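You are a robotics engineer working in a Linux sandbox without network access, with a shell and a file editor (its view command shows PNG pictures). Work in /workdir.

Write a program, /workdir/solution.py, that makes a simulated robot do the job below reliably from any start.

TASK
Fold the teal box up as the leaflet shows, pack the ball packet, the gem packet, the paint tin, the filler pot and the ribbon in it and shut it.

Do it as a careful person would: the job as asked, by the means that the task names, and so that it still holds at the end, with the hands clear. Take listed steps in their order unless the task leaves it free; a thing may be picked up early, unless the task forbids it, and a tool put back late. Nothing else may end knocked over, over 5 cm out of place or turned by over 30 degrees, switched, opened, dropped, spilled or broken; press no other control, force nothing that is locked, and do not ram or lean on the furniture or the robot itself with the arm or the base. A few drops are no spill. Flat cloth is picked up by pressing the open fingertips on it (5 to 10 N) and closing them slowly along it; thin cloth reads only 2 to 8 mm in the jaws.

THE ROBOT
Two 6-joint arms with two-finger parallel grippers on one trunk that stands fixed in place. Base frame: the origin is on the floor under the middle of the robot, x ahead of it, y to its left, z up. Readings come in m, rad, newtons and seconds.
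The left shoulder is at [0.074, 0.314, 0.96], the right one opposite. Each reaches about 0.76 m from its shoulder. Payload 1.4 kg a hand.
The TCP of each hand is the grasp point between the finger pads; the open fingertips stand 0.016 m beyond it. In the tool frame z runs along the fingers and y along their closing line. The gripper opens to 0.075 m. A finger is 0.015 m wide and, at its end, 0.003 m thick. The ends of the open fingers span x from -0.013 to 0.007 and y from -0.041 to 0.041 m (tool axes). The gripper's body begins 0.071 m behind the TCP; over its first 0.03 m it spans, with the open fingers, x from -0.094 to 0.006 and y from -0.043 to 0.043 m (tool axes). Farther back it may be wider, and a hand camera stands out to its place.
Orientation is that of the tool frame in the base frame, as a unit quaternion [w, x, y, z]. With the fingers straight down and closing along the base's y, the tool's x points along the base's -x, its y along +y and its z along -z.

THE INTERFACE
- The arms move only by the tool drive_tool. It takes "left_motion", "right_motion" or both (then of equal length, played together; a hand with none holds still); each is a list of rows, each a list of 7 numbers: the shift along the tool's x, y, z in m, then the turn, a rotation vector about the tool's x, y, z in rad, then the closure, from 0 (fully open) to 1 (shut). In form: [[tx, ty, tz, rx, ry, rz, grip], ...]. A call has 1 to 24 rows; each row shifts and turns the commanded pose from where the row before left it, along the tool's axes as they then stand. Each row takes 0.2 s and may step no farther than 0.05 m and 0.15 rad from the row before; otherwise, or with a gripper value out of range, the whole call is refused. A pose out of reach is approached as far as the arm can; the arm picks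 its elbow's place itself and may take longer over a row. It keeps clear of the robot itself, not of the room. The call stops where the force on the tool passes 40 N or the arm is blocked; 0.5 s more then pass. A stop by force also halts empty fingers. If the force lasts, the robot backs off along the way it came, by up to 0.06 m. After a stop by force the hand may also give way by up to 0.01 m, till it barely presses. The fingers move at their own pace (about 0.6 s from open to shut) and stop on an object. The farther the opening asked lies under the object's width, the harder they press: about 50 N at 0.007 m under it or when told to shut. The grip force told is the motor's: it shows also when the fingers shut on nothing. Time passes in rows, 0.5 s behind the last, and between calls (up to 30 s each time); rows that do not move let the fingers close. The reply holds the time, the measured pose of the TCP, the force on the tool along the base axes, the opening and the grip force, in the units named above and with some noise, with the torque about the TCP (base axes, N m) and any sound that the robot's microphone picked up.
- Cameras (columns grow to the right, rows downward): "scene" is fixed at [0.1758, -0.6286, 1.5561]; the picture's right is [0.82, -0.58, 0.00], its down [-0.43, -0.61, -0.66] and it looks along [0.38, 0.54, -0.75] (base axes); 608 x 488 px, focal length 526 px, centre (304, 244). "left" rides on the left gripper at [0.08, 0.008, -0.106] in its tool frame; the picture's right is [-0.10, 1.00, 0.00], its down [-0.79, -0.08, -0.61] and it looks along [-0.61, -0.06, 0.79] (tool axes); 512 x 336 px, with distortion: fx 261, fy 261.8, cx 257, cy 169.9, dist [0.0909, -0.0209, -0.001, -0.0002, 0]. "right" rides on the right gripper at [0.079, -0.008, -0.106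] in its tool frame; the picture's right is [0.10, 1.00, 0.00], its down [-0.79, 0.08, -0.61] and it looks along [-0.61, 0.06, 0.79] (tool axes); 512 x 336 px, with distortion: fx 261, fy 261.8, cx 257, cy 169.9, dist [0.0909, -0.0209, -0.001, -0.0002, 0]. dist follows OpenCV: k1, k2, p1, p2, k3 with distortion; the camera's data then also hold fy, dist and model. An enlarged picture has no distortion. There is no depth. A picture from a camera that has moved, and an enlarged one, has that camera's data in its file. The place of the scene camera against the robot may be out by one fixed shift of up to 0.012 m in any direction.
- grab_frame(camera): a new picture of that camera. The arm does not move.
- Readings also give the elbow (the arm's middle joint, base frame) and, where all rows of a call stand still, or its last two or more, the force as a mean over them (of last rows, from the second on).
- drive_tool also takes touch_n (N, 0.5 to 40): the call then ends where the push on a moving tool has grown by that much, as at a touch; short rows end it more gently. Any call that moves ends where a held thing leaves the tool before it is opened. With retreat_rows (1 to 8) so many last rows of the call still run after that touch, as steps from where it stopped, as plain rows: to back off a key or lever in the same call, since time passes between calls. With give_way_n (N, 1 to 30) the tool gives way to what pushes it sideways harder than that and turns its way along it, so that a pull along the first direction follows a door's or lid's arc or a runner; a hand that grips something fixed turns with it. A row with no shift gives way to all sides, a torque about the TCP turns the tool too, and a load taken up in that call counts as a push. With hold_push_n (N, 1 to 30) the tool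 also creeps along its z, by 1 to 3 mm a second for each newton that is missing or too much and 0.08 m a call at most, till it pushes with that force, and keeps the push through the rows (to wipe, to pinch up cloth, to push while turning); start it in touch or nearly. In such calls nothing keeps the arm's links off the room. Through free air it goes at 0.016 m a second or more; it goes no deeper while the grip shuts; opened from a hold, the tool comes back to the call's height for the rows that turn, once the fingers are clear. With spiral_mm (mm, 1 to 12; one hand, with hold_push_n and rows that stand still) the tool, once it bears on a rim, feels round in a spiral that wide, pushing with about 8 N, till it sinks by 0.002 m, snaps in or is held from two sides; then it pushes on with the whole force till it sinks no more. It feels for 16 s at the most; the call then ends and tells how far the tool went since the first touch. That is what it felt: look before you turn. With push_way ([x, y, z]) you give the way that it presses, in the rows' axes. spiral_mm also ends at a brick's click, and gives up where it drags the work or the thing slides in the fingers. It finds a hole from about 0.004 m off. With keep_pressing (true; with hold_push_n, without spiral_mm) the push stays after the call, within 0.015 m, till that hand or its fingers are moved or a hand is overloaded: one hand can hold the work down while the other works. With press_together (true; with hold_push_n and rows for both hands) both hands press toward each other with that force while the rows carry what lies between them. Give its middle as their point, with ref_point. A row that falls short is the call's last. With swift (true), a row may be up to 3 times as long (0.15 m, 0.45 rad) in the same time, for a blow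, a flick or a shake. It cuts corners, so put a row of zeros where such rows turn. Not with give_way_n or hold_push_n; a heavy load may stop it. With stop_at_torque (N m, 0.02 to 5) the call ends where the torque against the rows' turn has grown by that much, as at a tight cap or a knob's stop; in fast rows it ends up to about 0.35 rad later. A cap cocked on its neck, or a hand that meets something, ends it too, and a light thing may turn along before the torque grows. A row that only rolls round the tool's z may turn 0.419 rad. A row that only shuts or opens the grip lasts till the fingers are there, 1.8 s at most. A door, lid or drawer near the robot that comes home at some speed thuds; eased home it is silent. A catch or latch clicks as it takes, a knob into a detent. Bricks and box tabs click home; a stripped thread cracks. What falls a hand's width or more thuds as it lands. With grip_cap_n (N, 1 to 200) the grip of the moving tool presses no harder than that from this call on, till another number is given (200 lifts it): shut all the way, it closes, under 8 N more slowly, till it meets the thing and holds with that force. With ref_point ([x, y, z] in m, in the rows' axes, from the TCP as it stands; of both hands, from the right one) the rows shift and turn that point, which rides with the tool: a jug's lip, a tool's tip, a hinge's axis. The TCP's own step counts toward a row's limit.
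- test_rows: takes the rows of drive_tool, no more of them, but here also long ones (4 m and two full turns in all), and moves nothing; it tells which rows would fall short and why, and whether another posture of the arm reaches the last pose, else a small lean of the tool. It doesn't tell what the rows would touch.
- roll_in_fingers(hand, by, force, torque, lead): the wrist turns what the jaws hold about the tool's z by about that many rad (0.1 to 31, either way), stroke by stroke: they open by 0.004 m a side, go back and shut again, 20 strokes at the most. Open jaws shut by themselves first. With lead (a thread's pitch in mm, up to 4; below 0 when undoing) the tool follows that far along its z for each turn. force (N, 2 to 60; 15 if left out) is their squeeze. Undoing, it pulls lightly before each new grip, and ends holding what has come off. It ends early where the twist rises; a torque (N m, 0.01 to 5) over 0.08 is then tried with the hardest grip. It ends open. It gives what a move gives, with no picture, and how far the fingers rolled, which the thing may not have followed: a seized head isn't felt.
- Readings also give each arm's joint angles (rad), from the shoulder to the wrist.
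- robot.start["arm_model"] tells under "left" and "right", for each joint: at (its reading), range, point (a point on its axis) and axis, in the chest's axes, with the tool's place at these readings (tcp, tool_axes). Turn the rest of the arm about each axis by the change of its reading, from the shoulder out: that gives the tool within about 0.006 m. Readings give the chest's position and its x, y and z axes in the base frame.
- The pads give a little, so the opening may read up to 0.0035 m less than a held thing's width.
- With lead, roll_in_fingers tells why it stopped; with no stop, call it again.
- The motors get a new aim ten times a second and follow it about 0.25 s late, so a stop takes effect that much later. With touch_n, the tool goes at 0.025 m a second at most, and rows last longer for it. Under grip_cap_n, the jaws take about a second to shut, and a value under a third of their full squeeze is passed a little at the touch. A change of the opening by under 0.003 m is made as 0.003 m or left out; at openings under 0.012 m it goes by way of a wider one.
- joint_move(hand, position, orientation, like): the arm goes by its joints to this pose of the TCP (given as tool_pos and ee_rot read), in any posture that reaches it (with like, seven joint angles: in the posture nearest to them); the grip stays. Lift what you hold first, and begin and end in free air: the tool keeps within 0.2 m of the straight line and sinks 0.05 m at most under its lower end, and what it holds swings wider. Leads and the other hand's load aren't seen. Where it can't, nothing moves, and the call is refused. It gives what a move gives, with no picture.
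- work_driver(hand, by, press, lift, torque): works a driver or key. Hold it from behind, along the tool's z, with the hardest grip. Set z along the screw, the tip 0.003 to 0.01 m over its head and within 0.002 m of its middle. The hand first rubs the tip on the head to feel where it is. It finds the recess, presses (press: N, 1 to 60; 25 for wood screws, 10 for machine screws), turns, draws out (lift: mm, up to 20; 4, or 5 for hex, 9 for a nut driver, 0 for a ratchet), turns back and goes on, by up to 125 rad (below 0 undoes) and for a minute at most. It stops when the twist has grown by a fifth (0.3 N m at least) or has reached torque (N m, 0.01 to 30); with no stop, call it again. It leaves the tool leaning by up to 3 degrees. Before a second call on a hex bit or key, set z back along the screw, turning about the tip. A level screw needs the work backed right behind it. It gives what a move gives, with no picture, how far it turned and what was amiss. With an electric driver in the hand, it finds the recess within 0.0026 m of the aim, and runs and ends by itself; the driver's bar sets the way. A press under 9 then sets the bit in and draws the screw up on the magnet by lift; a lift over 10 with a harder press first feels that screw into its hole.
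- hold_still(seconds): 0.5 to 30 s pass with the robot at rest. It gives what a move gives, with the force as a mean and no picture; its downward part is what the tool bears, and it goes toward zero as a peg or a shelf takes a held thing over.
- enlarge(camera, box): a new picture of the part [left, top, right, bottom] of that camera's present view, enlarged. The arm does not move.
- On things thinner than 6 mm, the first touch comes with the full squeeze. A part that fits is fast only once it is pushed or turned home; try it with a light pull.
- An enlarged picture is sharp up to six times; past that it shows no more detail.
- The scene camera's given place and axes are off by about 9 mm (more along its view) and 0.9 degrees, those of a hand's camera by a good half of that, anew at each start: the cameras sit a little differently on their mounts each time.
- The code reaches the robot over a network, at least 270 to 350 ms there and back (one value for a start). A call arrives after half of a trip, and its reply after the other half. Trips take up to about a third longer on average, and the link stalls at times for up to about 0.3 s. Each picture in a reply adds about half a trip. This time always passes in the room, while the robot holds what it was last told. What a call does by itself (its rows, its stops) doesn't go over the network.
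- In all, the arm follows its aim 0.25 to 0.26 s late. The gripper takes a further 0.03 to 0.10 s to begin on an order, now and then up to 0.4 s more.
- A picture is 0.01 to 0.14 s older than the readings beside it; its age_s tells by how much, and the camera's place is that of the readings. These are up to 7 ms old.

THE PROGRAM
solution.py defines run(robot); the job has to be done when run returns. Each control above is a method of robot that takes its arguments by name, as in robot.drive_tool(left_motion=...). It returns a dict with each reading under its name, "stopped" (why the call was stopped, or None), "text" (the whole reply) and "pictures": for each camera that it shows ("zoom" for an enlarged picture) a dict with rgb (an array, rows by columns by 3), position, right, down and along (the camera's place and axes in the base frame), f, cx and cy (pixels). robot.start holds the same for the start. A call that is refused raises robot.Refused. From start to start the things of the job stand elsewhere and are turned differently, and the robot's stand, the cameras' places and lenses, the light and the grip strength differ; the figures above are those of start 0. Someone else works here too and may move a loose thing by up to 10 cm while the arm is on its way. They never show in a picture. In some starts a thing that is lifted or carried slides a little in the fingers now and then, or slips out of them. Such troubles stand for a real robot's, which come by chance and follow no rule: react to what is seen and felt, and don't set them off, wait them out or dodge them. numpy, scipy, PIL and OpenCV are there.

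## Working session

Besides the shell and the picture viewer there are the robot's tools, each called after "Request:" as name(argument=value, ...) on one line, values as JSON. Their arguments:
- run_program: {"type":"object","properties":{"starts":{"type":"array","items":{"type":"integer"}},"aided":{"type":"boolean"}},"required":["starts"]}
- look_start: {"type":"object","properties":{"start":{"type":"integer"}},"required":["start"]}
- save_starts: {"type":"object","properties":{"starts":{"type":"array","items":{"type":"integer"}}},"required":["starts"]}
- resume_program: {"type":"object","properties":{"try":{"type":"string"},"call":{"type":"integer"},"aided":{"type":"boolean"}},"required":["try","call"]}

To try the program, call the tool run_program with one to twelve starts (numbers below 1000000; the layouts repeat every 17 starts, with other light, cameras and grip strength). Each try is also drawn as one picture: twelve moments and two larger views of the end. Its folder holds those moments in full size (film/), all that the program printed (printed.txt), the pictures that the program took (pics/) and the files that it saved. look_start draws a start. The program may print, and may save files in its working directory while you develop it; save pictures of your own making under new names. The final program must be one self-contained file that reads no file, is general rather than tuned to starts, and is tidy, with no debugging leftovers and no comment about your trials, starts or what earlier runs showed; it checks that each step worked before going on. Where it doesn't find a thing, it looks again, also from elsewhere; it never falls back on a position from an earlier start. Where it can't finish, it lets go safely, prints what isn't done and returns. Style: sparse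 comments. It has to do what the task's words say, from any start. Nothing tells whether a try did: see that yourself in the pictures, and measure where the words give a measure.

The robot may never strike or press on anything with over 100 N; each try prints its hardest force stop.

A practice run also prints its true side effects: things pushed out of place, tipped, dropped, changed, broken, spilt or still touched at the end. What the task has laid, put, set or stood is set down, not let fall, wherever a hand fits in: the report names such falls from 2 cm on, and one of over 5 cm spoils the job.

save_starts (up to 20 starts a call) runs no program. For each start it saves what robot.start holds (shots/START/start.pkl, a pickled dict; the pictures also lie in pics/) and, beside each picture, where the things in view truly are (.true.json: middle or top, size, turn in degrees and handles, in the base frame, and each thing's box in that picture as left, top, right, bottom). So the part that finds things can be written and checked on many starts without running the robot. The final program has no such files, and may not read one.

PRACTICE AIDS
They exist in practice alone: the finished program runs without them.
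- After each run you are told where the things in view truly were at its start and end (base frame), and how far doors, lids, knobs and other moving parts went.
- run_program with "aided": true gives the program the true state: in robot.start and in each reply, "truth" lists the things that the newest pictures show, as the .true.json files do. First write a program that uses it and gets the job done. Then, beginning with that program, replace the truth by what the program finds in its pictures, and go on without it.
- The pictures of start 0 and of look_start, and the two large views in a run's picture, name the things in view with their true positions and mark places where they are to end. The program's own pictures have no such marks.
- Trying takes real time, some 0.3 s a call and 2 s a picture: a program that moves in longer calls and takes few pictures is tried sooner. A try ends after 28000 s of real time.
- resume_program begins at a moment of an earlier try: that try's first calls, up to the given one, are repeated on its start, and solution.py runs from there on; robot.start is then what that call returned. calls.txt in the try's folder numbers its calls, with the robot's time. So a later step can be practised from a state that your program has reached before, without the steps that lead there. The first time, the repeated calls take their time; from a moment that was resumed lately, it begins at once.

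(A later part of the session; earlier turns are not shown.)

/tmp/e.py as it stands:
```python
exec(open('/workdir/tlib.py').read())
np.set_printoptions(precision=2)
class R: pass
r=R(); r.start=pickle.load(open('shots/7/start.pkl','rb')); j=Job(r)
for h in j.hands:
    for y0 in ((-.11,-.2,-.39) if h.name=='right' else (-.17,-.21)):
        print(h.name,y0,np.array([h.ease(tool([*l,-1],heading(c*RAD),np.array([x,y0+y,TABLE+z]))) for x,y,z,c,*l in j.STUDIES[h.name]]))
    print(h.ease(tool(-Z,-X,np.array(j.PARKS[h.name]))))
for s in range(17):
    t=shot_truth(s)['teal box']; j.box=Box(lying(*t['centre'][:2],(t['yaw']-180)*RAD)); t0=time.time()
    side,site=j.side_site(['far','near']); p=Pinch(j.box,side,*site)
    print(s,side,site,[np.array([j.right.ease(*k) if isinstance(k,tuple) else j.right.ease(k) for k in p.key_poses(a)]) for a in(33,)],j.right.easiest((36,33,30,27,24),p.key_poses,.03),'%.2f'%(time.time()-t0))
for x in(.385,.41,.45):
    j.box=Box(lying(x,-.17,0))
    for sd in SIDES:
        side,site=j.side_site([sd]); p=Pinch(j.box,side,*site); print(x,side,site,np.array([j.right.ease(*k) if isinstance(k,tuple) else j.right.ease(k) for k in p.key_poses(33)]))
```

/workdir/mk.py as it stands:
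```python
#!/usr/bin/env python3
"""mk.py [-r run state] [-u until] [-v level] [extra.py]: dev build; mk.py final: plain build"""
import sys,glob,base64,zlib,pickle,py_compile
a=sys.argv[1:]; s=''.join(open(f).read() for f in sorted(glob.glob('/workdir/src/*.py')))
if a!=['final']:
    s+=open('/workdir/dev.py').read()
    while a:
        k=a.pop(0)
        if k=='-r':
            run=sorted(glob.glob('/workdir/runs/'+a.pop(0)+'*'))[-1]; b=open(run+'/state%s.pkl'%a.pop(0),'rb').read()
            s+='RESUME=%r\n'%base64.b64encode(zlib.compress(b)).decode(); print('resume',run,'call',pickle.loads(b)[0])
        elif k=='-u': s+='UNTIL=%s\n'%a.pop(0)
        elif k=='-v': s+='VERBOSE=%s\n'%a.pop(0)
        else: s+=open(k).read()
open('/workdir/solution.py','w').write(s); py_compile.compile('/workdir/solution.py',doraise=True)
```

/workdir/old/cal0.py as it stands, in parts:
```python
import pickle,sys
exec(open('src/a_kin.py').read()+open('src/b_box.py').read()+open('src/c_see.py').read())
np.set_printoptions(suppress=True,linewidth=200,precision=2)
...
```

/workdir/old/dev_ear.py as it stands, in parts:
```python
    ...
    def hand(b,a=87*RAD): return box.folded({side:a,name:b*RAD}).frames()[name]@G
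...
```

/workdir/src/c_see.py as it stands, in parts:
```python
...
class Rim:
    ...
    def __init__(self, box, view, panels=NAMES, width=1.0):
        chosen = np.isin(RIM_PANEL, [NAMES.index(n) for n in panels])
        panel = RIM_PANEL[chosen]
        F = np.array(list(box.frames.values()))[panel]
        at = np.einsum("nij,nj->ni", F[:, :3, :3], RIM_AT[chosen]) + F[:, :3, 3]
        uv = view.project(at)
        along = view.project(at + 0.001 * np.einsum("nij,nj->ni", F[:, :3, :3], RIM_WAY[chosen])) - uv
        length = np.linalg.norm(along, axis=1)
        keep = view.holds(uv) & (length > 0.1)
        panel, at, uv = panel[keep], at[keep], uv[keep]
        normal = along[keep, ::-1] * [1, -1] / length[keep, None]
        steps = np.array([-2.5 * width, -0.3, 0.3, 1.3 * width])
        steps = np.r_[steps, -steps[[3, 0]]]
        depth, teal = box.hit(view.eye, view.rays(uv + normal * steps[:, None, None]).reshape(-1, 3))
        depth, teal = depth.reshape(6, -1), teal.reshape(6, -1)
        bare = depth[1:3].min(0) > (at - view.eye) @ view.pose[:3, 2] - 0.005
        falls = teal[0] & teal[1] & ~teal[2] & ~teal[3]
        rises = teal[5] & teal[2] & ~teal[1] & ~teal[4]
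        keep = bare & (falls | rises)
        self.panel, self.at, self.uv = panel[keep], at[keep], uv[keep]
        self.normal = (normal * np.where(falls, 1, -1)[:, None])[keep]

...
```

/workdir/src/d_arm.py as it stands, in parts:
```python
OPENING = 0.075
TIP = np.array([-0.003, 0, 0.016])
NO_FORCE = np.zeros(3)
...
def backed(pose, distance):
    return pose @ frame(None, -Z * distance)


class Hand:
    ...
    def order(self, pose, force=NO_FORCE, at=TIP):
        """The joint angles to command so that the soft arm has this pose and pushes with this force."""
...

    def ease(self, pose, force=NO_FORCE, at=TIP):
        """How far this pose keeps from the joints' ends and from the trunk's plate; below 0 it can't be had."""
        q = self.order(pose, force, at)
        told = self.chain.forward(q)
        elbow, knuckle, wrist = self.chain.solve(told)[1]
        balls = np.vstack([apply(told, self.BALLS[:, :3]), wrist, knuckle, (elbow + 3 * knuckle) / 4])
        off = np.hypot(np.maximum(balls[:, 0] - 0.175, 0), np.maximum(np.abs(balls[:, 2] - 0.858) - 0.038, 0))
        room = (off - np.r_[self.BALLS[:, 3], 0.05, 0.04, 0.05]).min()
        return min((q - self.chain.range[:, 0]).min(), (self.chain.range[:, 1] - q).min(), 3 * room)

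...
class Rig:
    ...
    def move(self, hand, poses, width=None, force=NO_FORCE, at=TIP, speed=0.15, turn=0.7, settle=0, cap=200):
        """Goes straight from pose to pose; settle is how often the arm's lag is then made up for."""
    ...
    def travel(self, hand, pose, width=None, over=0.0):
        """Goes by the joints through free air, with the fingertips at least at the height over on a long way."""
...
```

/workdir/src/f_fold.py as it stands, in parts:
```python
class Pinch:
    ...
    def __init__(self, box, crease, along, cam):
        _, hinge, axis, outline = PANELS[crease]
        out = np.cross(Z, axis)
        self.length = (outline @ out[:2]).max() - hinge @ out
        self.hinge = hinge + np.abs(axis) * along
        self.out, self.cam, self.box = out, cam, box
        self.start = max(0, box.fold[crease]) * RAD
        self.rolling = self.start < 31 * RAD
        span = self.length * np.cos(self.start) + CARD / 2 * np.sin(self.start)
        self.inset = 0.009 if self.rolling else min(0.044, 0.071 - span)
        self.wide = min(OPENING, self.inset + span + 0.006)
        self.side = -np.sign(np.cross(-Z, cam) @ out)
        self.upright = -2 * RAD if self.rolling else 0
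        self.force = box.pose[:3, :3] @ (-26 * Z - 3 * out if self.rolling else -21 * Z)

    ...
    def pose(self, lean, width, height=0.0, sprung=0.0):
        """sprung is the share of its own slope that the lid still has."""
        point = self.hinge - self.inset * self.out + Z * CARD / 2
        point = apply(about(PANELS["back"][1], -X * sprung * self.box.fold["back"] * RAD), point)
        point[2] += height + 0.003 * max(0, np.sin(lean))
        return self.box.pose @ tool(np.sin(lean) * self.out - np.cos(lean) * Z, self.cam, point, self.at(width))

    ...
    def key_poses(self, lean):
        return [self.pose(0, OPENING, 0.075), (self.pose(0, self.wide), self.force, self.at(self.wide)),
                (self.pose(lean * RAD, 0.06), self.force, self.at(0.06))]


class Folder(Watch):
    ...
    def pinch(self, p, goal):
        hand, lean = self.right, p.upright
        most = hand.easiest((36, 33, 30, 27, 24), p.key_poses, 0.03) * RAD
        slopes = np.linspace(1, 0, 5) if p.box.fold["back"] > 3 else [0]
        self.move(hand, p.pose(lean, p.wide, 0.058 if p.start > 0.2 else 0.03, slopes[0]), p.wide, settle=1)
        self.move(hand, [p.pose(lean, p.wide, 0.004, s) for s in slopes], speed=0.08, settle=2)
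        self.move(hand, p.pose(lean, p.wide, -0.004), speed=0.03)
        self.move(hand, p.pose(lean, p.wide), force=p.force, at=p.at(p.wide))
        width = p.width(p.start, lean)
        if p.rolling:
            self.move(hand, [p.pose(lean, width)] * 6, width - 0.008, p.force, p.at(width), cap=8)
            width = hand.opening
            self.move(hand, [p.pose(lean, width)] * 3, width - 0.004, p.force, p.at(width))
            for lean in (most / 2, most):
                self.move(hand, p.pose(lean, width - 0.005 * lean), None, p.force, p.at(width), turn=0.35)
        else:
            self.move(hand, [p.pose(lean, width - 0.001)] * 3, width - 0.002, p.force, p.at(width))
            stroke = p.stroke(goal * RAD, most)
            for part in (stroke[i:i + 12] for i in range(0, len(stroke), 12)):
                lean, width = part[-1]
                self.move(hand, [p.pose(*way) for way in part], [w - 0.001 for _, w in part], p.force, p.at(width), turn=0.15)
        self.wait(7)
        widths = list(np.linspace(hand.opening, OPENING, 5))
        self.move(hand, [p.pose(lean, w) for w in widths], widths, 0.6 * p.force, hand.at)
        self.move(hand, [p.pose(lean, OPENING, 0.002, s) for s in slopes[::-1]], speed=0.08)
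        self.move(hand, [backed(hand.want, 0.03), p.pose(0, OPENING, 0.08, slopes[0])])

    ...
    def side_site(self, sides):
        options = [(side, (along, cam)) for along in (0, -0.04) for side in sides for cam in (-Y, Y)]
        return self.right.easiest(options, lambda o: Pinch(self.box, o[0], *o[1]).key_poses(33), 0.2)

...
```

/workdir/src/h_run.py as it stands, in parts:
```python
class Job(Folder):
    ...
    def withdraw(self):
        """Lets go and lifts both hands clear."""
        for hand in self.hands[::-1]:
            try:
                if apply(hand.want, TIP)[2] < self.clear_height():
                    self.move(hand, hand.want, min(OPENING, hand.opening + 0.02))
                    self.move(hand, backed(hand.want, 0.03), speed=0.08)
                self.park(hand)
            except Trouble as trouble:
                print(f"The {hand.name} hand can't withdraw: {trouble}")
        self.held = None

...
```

View /workdir/pics/t.png

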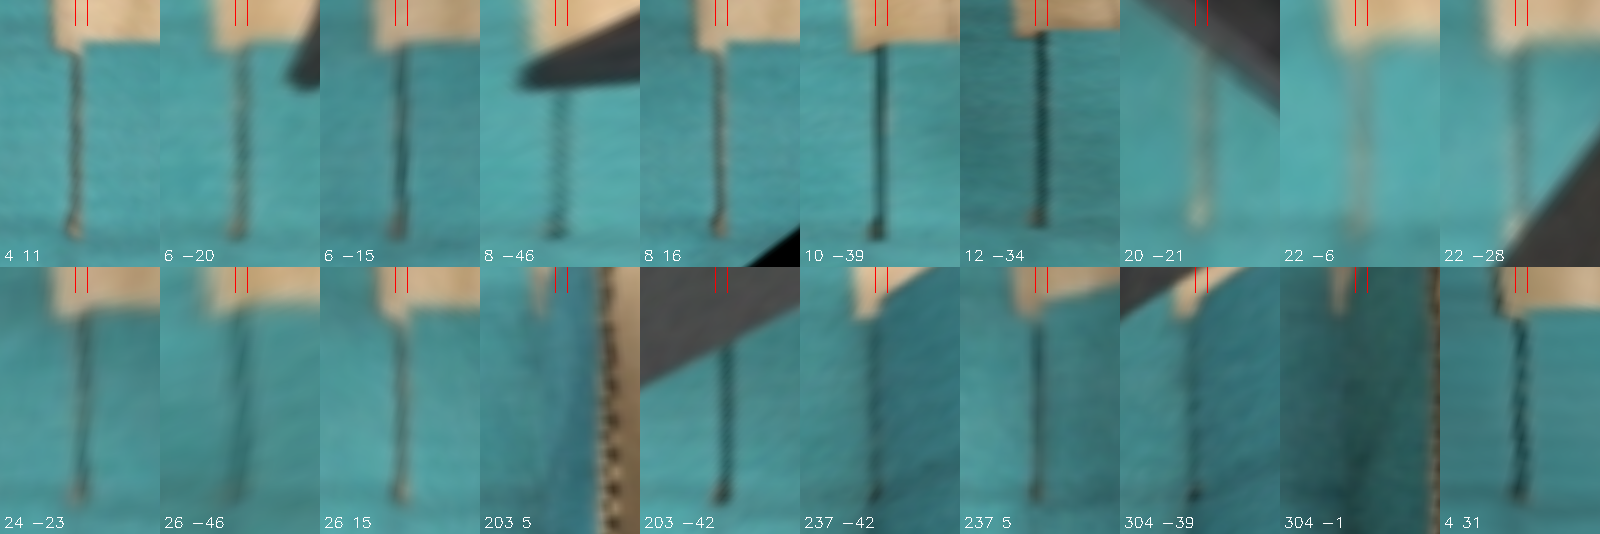

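```bash
cd /workdir && python3 - <<'E'
import re
def sub(f,a,b):
    s=open(f).read(); assert a in s,(f,a); open(f,'w').write(s.replace(a,b))
sub('src/b_box.py','85.6','84.8')
sub('src/c_see.py','0.3, 1.3 * width]','0.3, 1.8 * width]')
sub('src/d_arm.py','''    def ease(self, pose, force=NO_FORCE, at=TIP):
        """How far this pose keeps from the joints' ends and from the trunk's plate; below 0 it can't be had."""
        q = self.order(pose, force, at)
''','''    def ease(self, pose, force=NO_FORCE, at=TIP):
        """How far this pose keeps from the joints' ends and from the trunk's plate; below 0 it can't be had."""
        return min(self.room(self.order(pose, f, at)) for f in ((force, NO_FORCE) if force.any() else (force,)))

    def room(self, q):
''')
sub('src/f_fold.py','self.inset = 0.009 if','self.inset = 0.003 if')
sub('src/f_fold.py','width - 0.005 * lean','width')
sub('src/f_fold.py','[backed(hand.want, 0.03), p.pose(0, OPENING, 0.08, slopes[0])]','p.pose(0, OPENING, 0.08, slopes[0])')
sub('src/f_fold.py','p.key_poses, 0.03)','p.key_poses, 0.05)')
sub('src/f_fold.py','key_poses(33), 0.2)','key_poses(33), 0.15)')
sub('src/h_run.py','''                    self.move(hand, hand.want, min(OPENING, hand.opening + 0.02))
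                    self.move(hand, backed(hand.want, 0.03), speed=0.08)
''','''                    self.travel(hand, hand.want, min(OPENING, hand.opening + 0.02))
''')
E
cat > sub.py <<'E'
def sub(f,a,b):
    f='/workdir/'+(f if '.' in f else [x for x in __import__('glob').glob('src/'+f+'_*',root_dir='/workdir')][0])
    s=open(f).read(); assert s.count(a)>=1,(f,a); open(f,'w').write(s.replace(a,b))
E
python3 /tmp/e.py | tail -23; ./mk.py -u 2
```

```text
0 near (-0.04, array([0., 1., 0.])) [array([0.18, 0.17, 0.03])] 30 0.05
1 far (0, array([-0., -1., -0.])) [array([0.46, 0.68, 0.39])] 36 0.01
2 near (0, array([-0., -1., -0.])) [array([0.41, 0.37, 0.19])] 36 0.02
3 far (0, array([-0., -1., -0.])) [array([0.3 , 0.56, 0.48])] 36 0.01
4 far (0, array([-0., -1., -0.])) [array([0.42, 0.65, 0.46])] 36 0.01
5 far (0, array([-0., -1., -0.])) [array([0.51, 0.61, 0.34])] 36 0.01
6 far (0, array([-0., -1., -0.])) [array([0.29, 0.53, 0.47])] 36 0.01
7 far (0, array([-0., -1., -0.])) [array([0.36, 0.6 , 0.42])] 36 0.01
8 near (0, array([0., 1., 0.])) [array([0.39, 0.32, 0.15])] 36 0.03
9 near (-0.04, array([-0., -1., -0.])) [array([0.42, 0.37, 0.16])] 36 0.04
10 far (0, array([-0., -1., -0.])) [array([0.45, 0.61, 0.35])] 36 0.01
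11 far (0, array([-0., -1., -0.])) [array([0.54, 0.65, 0.39])] 36 0.01
12 near (-0.04, array([-0., -1., -0.])) [array([0.48, 0.44, 0.  ])] 30 0.05
13 near (0, array([-0., -1., -0.])) [array([0.43, 0.38, 0.16])] 36 0.02
14 far (0, array([-0., -1., -0.])) [array([0.41, 0.65, 0.42])] 36 0.01
15 far (0, array([-0., -1., -0.])) [array([0.43, 0.58, 0.32])] 36 0.01
16 near (-0.04, array([-0., -1., -0.])) [array([0.47, 0.42, 0.09])] 33 0.05
0.385 near (0, array([-0., -1., -0.])) [0.14 0.11 0.3 ]
0.385 far (0, array([-0., -1., -0.])) [0.41 0.65 0.38]
0.41 near (0, array([-0., -1., -0.])) [0.22 0.18 0.32]
0.41 far (0, array([-0., -1., -0.])) [0.3  0.55 0.43]
0.45 near (0, array([-0., -1., -0.])) [0.33 0.29 0.18]
0.45 far (-0.04, array([0., 1., 0.])) [0.22 0.39 0.38]
```

Request:
run_program(starts=[0,3,5,12], aided=true)

```text
start 0: the program ran to its end; ended at 558 s after 266 calls; force stops 1, the hardest at 40 N; side effects: none; picture: runs/055_start0/film.png
truly, at the start (base frame, m): teal box middle [0.507, -0.121, 0.741], turned 179.0 degrees; ball packet middle [0.526, 0.318, 0.758], turned 34.0 degrees; teal box inside top [0.507, -0.123, 0.743], turned 179.0 degrees; gem packet middle [0.605, 0.275, 0.757], turned 34.0 degrees; paint tin middle [0.586, 0.161, 0.758], turned 34.0 degrees; filler pot middle [0.652, 0.206, 0.758], turned 34.0 degrees; ribbon middle [0.539, 0.23, 0.757], turned 34.0 degrees; teal box right side middle [0.399, -0.119, 0.741], turned to -0.0 degrees (shut 90.0, open 0.0); teal box right front ear middle [0.401, -0.007, 0.741], turned to -0.0 degrees (shut 90.0, open 0.0); teal box right back ear middle [0.397, -0.232, 0.741], turned to 0.0 degrees (shut 90.0, open 0.0); teal box front wall middle [0.509, -0.008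, 0.741], turned to -0.0 degrees (shut 90.0, open 0.0); teal box wall top middle [0.509, 0.022, 0.741], turned to -0.0 degrees (shut 90.0, open 0.0); teal box inner wall middle [0.51, 0.051, 0.741], turned to -0.0 degrees (shut 90.0, open 0.0); teal box back wall middle [0.505, -0.234, 0.741], turned to -0.0 degrees (shut 90.0, open 0.0); teal box right lid wing middle [0.406, -0.344, 0.741], turned to 0.0 degrees (shut 90.0, open 0.0); teal box left side middle [0.615, -0.123, 0.741], turned to -0.0 degrees (shut 90.0, open 0.0)
truly, at the end (base frame, m): teal box middle [0.433, -0.187, 0.742], turned -179.0 degrees; ball packet middle [0.526, 0.318, 0.758], turned 34.0 degrees; teal box inside top [0.433, -0.189, 0.743], turned -179.0 degrees; gem packet middle [0.605, 0.275, 0.757], turned 34.0 degrees; paint tin middle [0.586, 0.161, 0.758], turned 34.0 degrees; filler pot middle [0.652, 0.206, 0.758], turned 34.0 degrees; ribbon middle [0.539, 0.23, 0.757], turned 34.0 degrees; teal box right side middle [0.346, -0.189, 0.768], turned to 79.5 degrees (shut 90.0, open 0.0); teal box right back ear middle [0.348, -0.301, 0.768], turned to -0.5 degrees (shut 90.0, open 0.0); teal box right front ear middle [0.344, -0.076, 0.768], turned to -0.5 degrees (shut 90.0, open 0.0); teal box back wall middle [0.435, -0.3, 0.741], turned to -0.0 degrees (shut 90.0, open 0.0); teal box front wall middle [0.431, -0.074, 0.742], turned to 0.1 degrees (shut 90.0, open 0.0); teal box left side middle [0.521, -0.186, 0.767], turned to 74.3 degrees (shut 90.0, open 0.0); teal box wall top middle [0.43, -0.044, 0.742], turned to -0.0 degrees (shut 90.0, open 0.0); teal box left back ear middle [0.524, -0.298, 0.767], turned to 0.0 degrees (shut 90.0, open 0.0); teal box inner wall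 middle [0.429, -0.015, 0.742], turned to 0.0 degrees (shut 90.0, open 0.0)
truly, parts that move: teal box right side turns from 90 (shut) to 0 (open) degrees: -0 at the start, -0 to 134.4 on the way, 79.5 at the end; teal box right front ear turns from 90 (shut) to 0 (open) degrees: -0 at the start, -0.5 to -0 on the way, -0.5 at the end; teal box right back ear turns from 90 (shut) to 0 (open) degrees: 0 at the start, -0.5 to 0 on the way, -0.5 at the end; teal box front wall turns from 90 (shut) to 0 (open) degrees: -0 at the start, -0 to 0.1 on the way, 0.1 at the end; teal box wall top turns from 90 (shut) to 0 (open) degrees: -0 at the start, -0 to -0 on the way, -0 at the end; teal box inner wall turns from 90 (shut) to 0 (open) degrees: -0 at the start, -0 to -0 on the way, 0 at the end; teal box back wall turns from 90 (shut) to 0 (open) degrees: -0 at the start, -0.2 to 0.1 on the way, -0 at the end; teal box right lid wing turns from 90 (shut) to 0 (open) degrees: 0 at the start, 0 to 0 on the way, 0 at the end

start 3: the program ran to its end; ended at 412 s after 204 calls; force stops 1, the hardest at 40 N; side effects: kit board was pushed out of place; picture: runs/055_start3/film.png
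truly, at the start (base frame, m): teal box middle [0.424, -0.391, 0.741], turned 161.0 degrees; ball packet middle [0.439, 0.04, 0.758], turned 152.0 degrees; teal box inside top [0.424, -0.393, 0.743], turned 161.0 degrees; gem packet middle [0.441, 0.13, 0.757], turned 152.0 degrees; paint tin middle [0.551, 0.165, 0.758], turned 152.0 degrees; filler pot middle [0.48, 0.203, 0.758], turned 152.0 degrees; ribbon middle [0.512, 0.092, 0.757], turned 152.0 degrees; teal box right front ear middle [0.359, -0.25, 0.741], turned to -0.0 degrees (shut 90.0, open 0.0); teal box right side middle [0.322, -0.356, 0.741], turned to -0.0 degrees (shut 90.0, open 0.0); teal box wall top middle [0.471, -0.256, 0.741], turned to -0.0 degrees (shut 90.0, open 0.0); teal box front wall middle [0.461, -0.284, 0.741], turned to -0.0 degrees (shut 90.0, open 0.0); teal box inner wall middle [0.48, -0.228, 0.741], turned to -0.0 degrees (shut 90.0, open 0.0); teal box right back ear middle [0.285, -0.462, 0.741], turned to 0.0 degrees (shut 90.0, open 0.0); teal box left front ear middle [0.563, -0.32, 0.741], turned to -0.0 degrees (shut 90.0, open 0.0); teal box back wall middle [0.387, -0.498, 0.741], turned to -0.0 degrees (shut 90.0, open 0.0); teal box left side middle [0.526, -0.426, 0.741], turned to -0.0 degrees (shut 90.0, open 0.0)
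truly, at the end (base frame, m): teal box middle [0.397, -0.179, 0.742], turned -180.0 degrees; ball packet middle [0.426, 0.122, 0.758], turned 146.0 degrees; teal box inside top [0.397, -0.18, 0.743], turned -180.0 degrees; gem packet middle [0.437, 0.211, 0.757], turned 146.0 degrees; paint tin middle [0.55, 0.235, 0.758], turned 146.0 degrees; filler pot middle [0.483, 0.28, 0.758], turned 146.0 degrees; ribbon middle [0.503, 0.166, 0.757], turned 146.0 degrees; teal box right side middle [0.31, -0.179, 0.768], turned to 78.0 degrees (shut 90.0, open 0.0); teal box right back ear middle [0.311, -0.292, 0.767], turned to 0.0 degrees (shut 90.0, open 0.0); teal box right front ear middle [0.31, -0.067, 0.767], turned to 0.1 degrees (shut 90.0, open 0.0); teal box back wall middle [0.398, -0.292, 0.741], turned to -0.0 degrees (shut 90.0, open 0.0); teal box front wall middle [0.397, -0.065, 0.742], turned to 0.0 degrees (shut 90.0, open 0.0); teal box left side middle [0.485, -0.178, 0.768], turned to 77.2 degrees (shut 90.0, open 0.0); teal box wall top middle [0.397, -0.036, 0.742], turned to 0.0 degrees (shut 90.0, open 0.0); teal box left back ear middle [0.485, -0.291, 0.767], turned to 0.0 degrees (shut 90.0, open 0.0); teal box inner wall middle [0.396, -0.006, 0.742], turned to -0.0 degrees (shut 90.0, open 0.0)
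truly, parts that move: teal box right front ear turns from 90 (shut) to 0 (open) degrees: -0 at the start, -0 to 0.4 on the way, 0.1 at the end; teal box right side turns from 90 (shut) to 0 (open) degrees: -0 at the start, -0 to 132.6 on the way, 78 at the end; teal box wall top turns from 90 (shut) to 0 (open) degrees: -0 at the start, -0 to -0 on the way, 0 at the end; teal box front wall turns from 90 (shut) to 0 (open) degrees: -0 at the start, -0 to 0.5 on the way, 0 at the end; teal box inner wall turns from 90 (shut) to 0 (open) degrees: -0 at the start, -0 to -0 on the way, -0 at the end; teal box right back ear turns from 90 (shut) to 0 (open) degrees: 0 at the start, 0 to 0.1 on the way, 0 at the end; teal box left front ear turns from 90 (shut) to 0 (open) degrees: -0 at the start, -0 to -0 on the way, 0 at the end; teal box back wall turns from 90 (shut) to 0 (open) degrees: -0 at the start, -0.8 to 0.1 on the way, -0 at the end

start 5: the program ran to its end; ended at 493 s after 234 calls; force stops 0; side effects: none; picture: runs/055_start5/film.png
truly, at the start (base frame, m): teal box middle [0.358, -0.183, 0.741], turned 176.0 degrees; ball packet middle [0.39, 0.312, 0.758], turned 5.0 degrees; teal box inside top [0.358, -0.185, 0.743], turned 176.0 degrees; gem packet middle [0.437, 0.236, 0.757], turned 5.0 degrees; paint tin middle [0.365, 0.146, 0.758], turned 5.0 degrees; filler pot middle [0.444, 0.153, 0.758], turned 5.0 degrees; ribbon middle [0.357, 0.229, 0.757], turned 5.0 degrees; supplies board middle [0.396, 0.244, 0.758], turned 5.0 degrees; teal box right front ear middle [0.258, -0.064, 0.741], turned to -0.0 degrees (shut 90.0, open 0.0); teal box right side middle [0.25, -0.176, 0.741], turned to -0.0 degrees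 (shut 90.0, open 0.0); teal box front wall middle [0.365, -0.07, 0.741], turned to -0.0 degrees (shut 90.0, open 0.0); teal box wall top middle [0.367, -0.04, 0.741], turned to -0.0 degrees (shut 90.0, open 0.0); teal box inner wall middle [0.369, -0.011, 0.741], turned to -0.0 degrees (shut 90.0, open 0.0); teal box left front ear middle [0.473, -0.077, 0.741], turned to -0.0 degrees (shut 90.0, open 0.0); teal box right back ear middle [0.243, -0.288, 0.741], turned to 0.0 degrees (shut 90.0, open 0.0); teal box left side middle [0.466, -0.19, 0.741], turned to -0.0 degrees (shut 90.0, open 0.0)
truly, at the end (base frame, m): teal box middle [0.397, -0.162, 0.742], turned 180.0 degrees; ball packet middle [0.39, 0.312, 0.758], turned 5.0 degrees; teal box inside top [0.397, -0.164, 0.743], turned 180.0 degrees; gem packet middle [0.437, 0.236, 0.757], turned 5.0 degrees; paint tin middle [0.365, 0.146, 0.758], turned 5.0 degrees; filler pot middle [0.444, 0.153, 0.758], turned 5.0 degrees; ribbon middle [0.357, 0.229, 0.757], turned 5.0 degrees; teal box right side middle [0.311, -0.162, 0.768], turned to 79.7 degrees (shut 90.0, open 0.0); teal box right back ear middle [0.31, -0.275, 0.767], turned to -1.2 degrees (shut 90.0, open 0.0); teal box right front ear middle [0.311, -0.049, 0.767], turned to -1.2 degrees (shut 90.0, open 0.0); teal box back wall middle [0.397, -0.276, 0.742], turned to 0.0 degrees (shut 90.0, open 0.0); teal box front wall middle [0.398, -0.049, 0.742], turned to 0.1 degrees (shut 90.0, open 0.0); teal box left side middle [0.486, -0.163, 0.767], turned to 73.7 degrees (shut 90.0, open 0.0); teal box wall top middle [0.398, -0.019, 0.742], turned to -0.0 degrees (shut 90.0, open 0.0); teal box left back ear middle [0.486, -0.275, 0.767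], turned to -0.0 degrees (shut 90.0, open 0.0); teal box left front ear middle [0.487, -0.05, 0.767], turned to -0.0 degrees (shut 90.0, open 0.0)
truly, parts that move: teal box right front ear turns from 90 (shut) to 0 (open) degrees: -0 at the start, -1.2 to 0.1 on the way, -1.2 at the end; teal box right side turns from 90 (shut) to 0 (open) degrees: -0 at the start, -0 to 134.8 on the way, 79.7 at the end; teal box front wall turns from 90 (shut) to 0 (open) degrees: -0 at the start, -0 to 0.3 on the way, 0.1 at the end; teal box wall top turns from 90 (shut) to 0 (open) degrees: -0 at the start, -0.1 to -0 on the way, -0 at the end; teal box inner wall turns from 90 (shut) to 0 (open) degrees: -0 at the start, -0 to -0 on the way, -0 at the end; teal box left front ear turns from 90 (shut) to 0 (open) degrees: -0 at the start, -0 to -0 on the way, -0 at the end; teal box right back ear turns from 90 (shut) to 0 (open) degrees: 0 at the start, -1.2 to 0.2 on the way, -1.2 at the end; teal box left side turns from 90 (shut) to 0 (open) degrees: -0 at the start, -0 to 125.7 on the way, 73.7 at the end

start 12: the program ran to its end; ended at 308 s after 149 calls; force stops 3, the hardest at 41 N; side effects: none; picture: runs/055_start12/film.png
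truly, at the start (base frame, m): teal box middle [0.503, -0.131, 0.741], turned 169.0 degrees; ball packet middle [0.491, 0.269, 0.758], turned 65.0 degrees; teal box inside top [0.503, -0.133, 0.743], turned 169.0 degrees; gem packet middle [0.58, 0.272, 0.757], turned 65.0 degrees; paint tin middle [0.623, 0.165, 0.758], turned 65.0 degrees; filler pot middle [0.656, 0.237, 0.758], turned 65.0 degrees; ribbon middle [0.547, 0.199, 0.757], turned 65.0 degrees; teal box right front ear middle [0.417, -0.001, 0.741], turned to -0.0 degrees (shut 90.0, open 0.0); teal box right side middle [0.397, -0.111, 0.741], turned to -0.0 degrees (shut 90.0, open 0.0); teal box right back ear middle [0.376, -0.222, 0.741], turned to 0.0 degrees (shut 90.0, open 0.0); teal box front wall middle [0.524, -0.02, 0.741], turned to -0.0 degrees (shut 90.0, open 0.0); teal box wall top middle [0.529, 0.01, 0.741], turned to -0.0 degrees (shut 90.0, open 0.0); teal box inner wall middle [0.535, 0.039, 0.741], turned to -0.0 degrees (shut 90.0, open 0.0); teal box back wall middle [0.482, -0.243, 0.741], turned to -0.0 degrees (shut 90.0, open 0.0); teal box right lid wing middle [0.366, -0.334, 0.741], turned to 0.0 degrees (shut 90.0, open 0.0); teal box left front ear middle [0.63, -0.04, 0.741], turned to -0.0 degrees (shut 90.0, open 0.0)
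truly, at the end (base frame, m): teal box middle [0.569, -0.134, 0.742], turned 171.0 degrees; ball packet middle [0.491, 0.269, 0.758], turned 65.0 degrees; teal box inside top [0.569, -0.135, 0.743], turned 171.0 degrees; gem packet middle [0.58, 0.272, 0.757], turned 65.0 degrees; paint tin middle [0.623, 0.165, 0.758], turned 65.0 degrees; filler pot middle [0.656, 0.237, 0.758], turned 65.0 degrees; ribbon middle [0.547, 0.199, 0.757], turned 65.0 degrees; teal box right lid wing middle [0.436, -0.34, 0.742], turned to 0.0 degrees (shut 90.0, open 0.0); teal box lid flap middle [0.517, -0.454, 0.742], turned to 0.0 degrees (shut 90.0, open 0.0); teal box lid middle [0.533, -0.352, 0.742], turned to -0.0 degrees (shut 90.0, open 0.0); teal box right back ear middle [0.449, -0.228, 0.757], turned to 0.0 degrees (shut 90.0, open 0.0); supplies board middle [0.553, 0.24, 0.758], turned 65.0 degrees; teal box back wall middle [0.551, -0.246, 0.742], turned to 0.0 degrees (shut 90.0, open 0.0); teal box left lid wing middle [0.629, -0.371, 0.742], turned to 0.0 degrees (shut 90.0, open 0.0)
truly, parts that move: teal box right front ear turns from 90 (shut) to 0 (open) degrees: -0 at the start, -0 to -0 on the way, 0 at the end; teal box right side turns from 90 (shut) to 0 (open) degrees: -0 at the start, -0 to 62.8 on the way, 34.9 at the end; teal box right back ear turns from 90 (shut) to 0 (open) degrees: 0 at the start, 0 to 0 on the way, 0 at the end; teal box front wall turns from 90 (shut) to 0 (open) degrees: -0 at the start, -0 to 0.2 on the way, 0.2 at the end; teal box wall top turns from 90 (shut) to 0 (open) degrees: -0 at the start, -0 to -0 on the way, -0 at the end; teal box inner wall turns from 90 (shut) to 0 (open) degrees: -0 at the start, -0 to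 -0 on the way, -0 at the end; teal box back wall turns from 90 (shut) to 0 (open) degrees: -0 at the start, -0 to 0.1 on the way, 0 at the end; teal box right lid wing turns from 90 (shut) to 0 (open) degrees: 0 at the start, 0 to 0 on the way, 0 at the end
```

```bash
cd /workdir; for d in runs/055*; do echo $d; cat $d/out.txt; done
```

```text
runs/055_start0
== 0 finding the box #0 t=0
 look #8 r n103 0.99 BAD T(0.507 -0.121 -1) e(4 -0 -0.1 z-1.9)
 look #12 r n87 0.42 BAD T(0.507 -0.121 -1) e(-0 -9 0.5 z-1.2)
 cal right 10 miss [1.5 3.3 2.3 2.8 3.5 1.  1.1 2.  2.2 0.9] dq [ 0.  -2.9  1.3  0.1  2.7  0.1] base [ 3.4  3.3 -6.2] cam [ 1.3  4.  -6.2]
== 1 the side walls #27 t=65
 look #44 r n198 0.96 T(0.507 -0.121 -1) e(0 -7 -0.4 z0.0) near 14/16
 look #61 r n189 0.91 T(0.508 -0.120 0) e(0 -8 -1.1 z0.1) near 25/27
 look #77 r n168 0.95 T(0.508 -0.120 0) e(1 -8 -0.9 z-0.2) near 35/37
 look #97 r n165 0.95 T(0.508 -0.120 0) e(1 -8 -0.8 z0.2) near 68/69
 look #115 r n150 0.94 T(0.508 -0.120 0) e(-1 -8 -0.6 z0.3) near 79/80
 look #127 r n106 0.99 T(0.435 -0.190 1) e(-0 -8 -0.7 z0.5) near 80/80
 look #145 r n137 0.97 T(0.434 -0.190 1) e(0 -6 -0.5 z0.6) far 0/0
 look #162 r n100 0.97 T(0.432 -0.190 1) e(1 -6 -0.5 z0.6) far 10/10
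 look #179 r n100 0.96 T(0.430 -0.191 2) e(0 -5 -1.3 z0.5) far 24/24
 look #195 r n103 0.96 T(0.429 -0.191 2) e(0 -6 -1.3 z0.9) far 36/35
  ! #206 stopped in row 12 (right hand): the force on the tool passed its limit at 40 N (the readings are from after the stop)
Trouble with the side walls: stopped in row 12 (right hand): the force on the tool passed its limit at 40 N (the readings are from after the stop); the commanded pose is now the measured one
 look #215 r n113 0.98 T(0.410 -0.193 3) e(-1 -6 -0.4 z0.3) far 37/37
 look #235 r n109 0.99 T(0.389 -0.195 5) e(-1 -7 -1.3 z1.0) far 61/61
 look #254 r n107 0.99 T(0.386 -0.195 5) e(-0 -6 -0.9 z0.1) far 75/74
 look #266 r n116 0.98 T(0.433 -0.187 1) e(-1 -8 -0.8 z0.5) near 80/80
== end #266 t=558 T(0.433 -0.187 1) near 80 far 74
runs/055_start12
== 0 finding the box #0 t=0
 look #8 r n115 0.98 BAD T(0.503 -0.131 -11) e(15 12 1.5 z2.7)
 cal right 11 miss [1.6 3.6 2.3 1.8 2.7 2.5 2.  1.8 3.1 2.5 0.3] dq [-0.1 -3.4  1.4 -0.6  1.   1.6] base [ 1.8  0.2 -5.6] cam [  0.5  -0.4 -17.4]
== 1 the side walls #27 t=62
 look #46 r n116 0.97 T(0.503 -0.131 -10) e(-1 -4 -0.8 z0.5) near 14/14
 look #61 r n111 0.93 T(0.504 -0.130 -10) e(-1 -4 -0.2 z1.0) near 23/24
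 look #76 r n111 0.93 T(0.504 -0.130 -10) e(-1 -3 0.2 z1.1) near 28/28
 look #93 r n113 0.94 T(0.504 -0.130 -9) e(-2 -3 -0.6 z1.4) near 34/35
  ! #103 stopped in row 9 (right hand): the force on the tool passed its limit at 40 N (the readings are from after the stop)
Trouble with the side walls: stopped in row 9 (right hand): the force on the tool passed its limit at 40 N (the readings are from after the stop); the commanded pose is now the measured one
 look #112 r n174 0.94 T(0.520 -0.133 -10) e(-2 -6 -0.5 z-0.9) near 31/33
  ! #121 stopped in row 12 (right hand): the force on the tool passed its limit at 41 N (the readings are from after the stop)
Trouble with the side walls: stopped in row 12 (right hand): the force on the tool passed its limit at 41 N (the readings are from after the stop); the commanded pose is now the measured one
 look #132 r n158 0.90 T(0.554 -0.130 -9) e(-1 -7 -0.9 z-0.9) near 35/36
  ! #143 stopped in row 11 (right hand): the force on the tool passed its limit at 40 N (the readings are from after the stop)
Trouble with the side walls: stopped in row 11 (right hand): the force on the tool passed its limit at 40 N (the readings are from after the stop); the commanded pose is now the measured one
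GAVE UP
== end #149 t=308 T(0.569 -0.134 -9)
runs/055_start3
== 0 finding the box #0 t=0
 cal right 10 miss [0.5 3.4 2.4 3.9 1.9 2.1 0.7 3.8 1.  0.5] dq [-0.3 -1.8  0.3 -2.5  0.4  3.1] base [-1.4 -7.2 -3.7] cam [-6.7 -4.2 -3. ]
== 1 the side walls #23 t=46
 look #42 r n96 0.97 T(0.424 -0.391 -19) e(8 -9 -0.7 z-0.2) far 8/7
 look #59 r n97 1.00 T(0.424 -0.391 -19) e(7 -9 -0.8 z-0.1) far 23/23
 look #74 r n95 0.96 T(0.424 -0.391 -19) e(7 -10 -0.8 z-0.0) far 35/34
  ! #87 stopped in row 8 (right hand): the held thing left the tool
 look #96 r n93 0.97 T(0.402 -0.384 -18) e(8 -10 -0.8 z0.6) far 63/62
 look #115 r n115 0.99 T(0.403 -0.384 -18) e(6 -9 -0.8 z0.2) far 78/77
 look #127 r n90 0.97 T(0.394 -0.178 0) e(10 -9 -0.6 z-0.1) far 77/77
 look #145 r n106 0.98 T(0.395 -0.178 0) e(9 -8 -0.2 z-0.5) near 19/18
  ! #154 stopped in row 3 (right hand): the held thing left the tool
  ! #159 stopped in row 5 (right hand): the force on the tool passed its limit at 40 N (the readings are from after the stop)
Trouble with the side walls: stopped in row 5 (right hand): the force on the tool passed its limit at 40 N (the readings are from after the stop); the commanded pose is now the measured one
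 look #168 r n107 0.98 T(0.398 -0.179 0) e(9 -8 -0.1 z-0.5) near 29/28
 look #185 r n107 0.98 T(0.398 -0.179 0) e(9 -8 0.1 z-0.2) near 46/46
 look #204 r n117 1.00 T(0.397 -0.179 0) e(10 -8 -0.0 z-0.2) near 78/78
== end #204 t=411 T(0.397 -0.179 0) near 78 far 77
runs/055_start5
== 0 finding the box #0 t=0
 cal right 12 miss [1.3 2.4 1.4 1.7 1.9 2.5 1.3 8.7 1.1 1.5 1.3 0.8] dq [-0.2 -2.6  1.3 -5.7  0.6 -0.8] base [-3.2  1.8  0.2] cam [-0.8 -0.7 -4. ]
== 1 the side walls #27 t=62
 look #47 r n129 0.96 T(0.357 -0.183 -4) e(16 -3 0.2 z-0.4) far 0/0
 look #63 r n97 0.95 T(0.357 -0.183 -4) e(16 -3 0.2 z0.1) far 10/11
 look #79 r n96 0.96 T(0.357 -0.183 -3) e(16 -3 -0.8 z0.1) far 18/19
 look #94 r n98 1.00 T(0.358 -0.183 -3) e(15 -3 -0.7 z-0.1) far 20/20
 look #111 r n99 0.93 T(0.358 -0.182 -3) e(16 -3 -0.6 z0.0) far 33/32
 look #129 r n107 0.90 T(0.341 -0.181 -1) e(15 -3 -0.6 z-0.2) far 53/53
 look #148 r n115 0.89 T(0.341 -0.181 -1) e(15 -3 -0.4 z-0.0) far 74/74
 look #160 r n89 0.97 T(0.394 -0.164 -1) e(14 -5 0.2 z-0.1) far 73/74
 look #179 r n98 0.99 T(0.394 -0.163 0) e(15 -3 -0.3 z-0.6) near 19/18
 look #196 r n98 0.96 T(0.394 -0.163 0) e(15 -3 -0.1 z-0.4) near 32/32
 look #216 r n105 0.98 T(0.397 -0.163 0) e(15 -3 -0.2 z-0.1) near 70/70
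 look #234 r n113 0.99 T(0.397 -0.162 0) e(15 -5 -0.2 z-0.0) near 80/80
== end #234 t=492 T(0.397 -0.162 0) near 80 far 74
```

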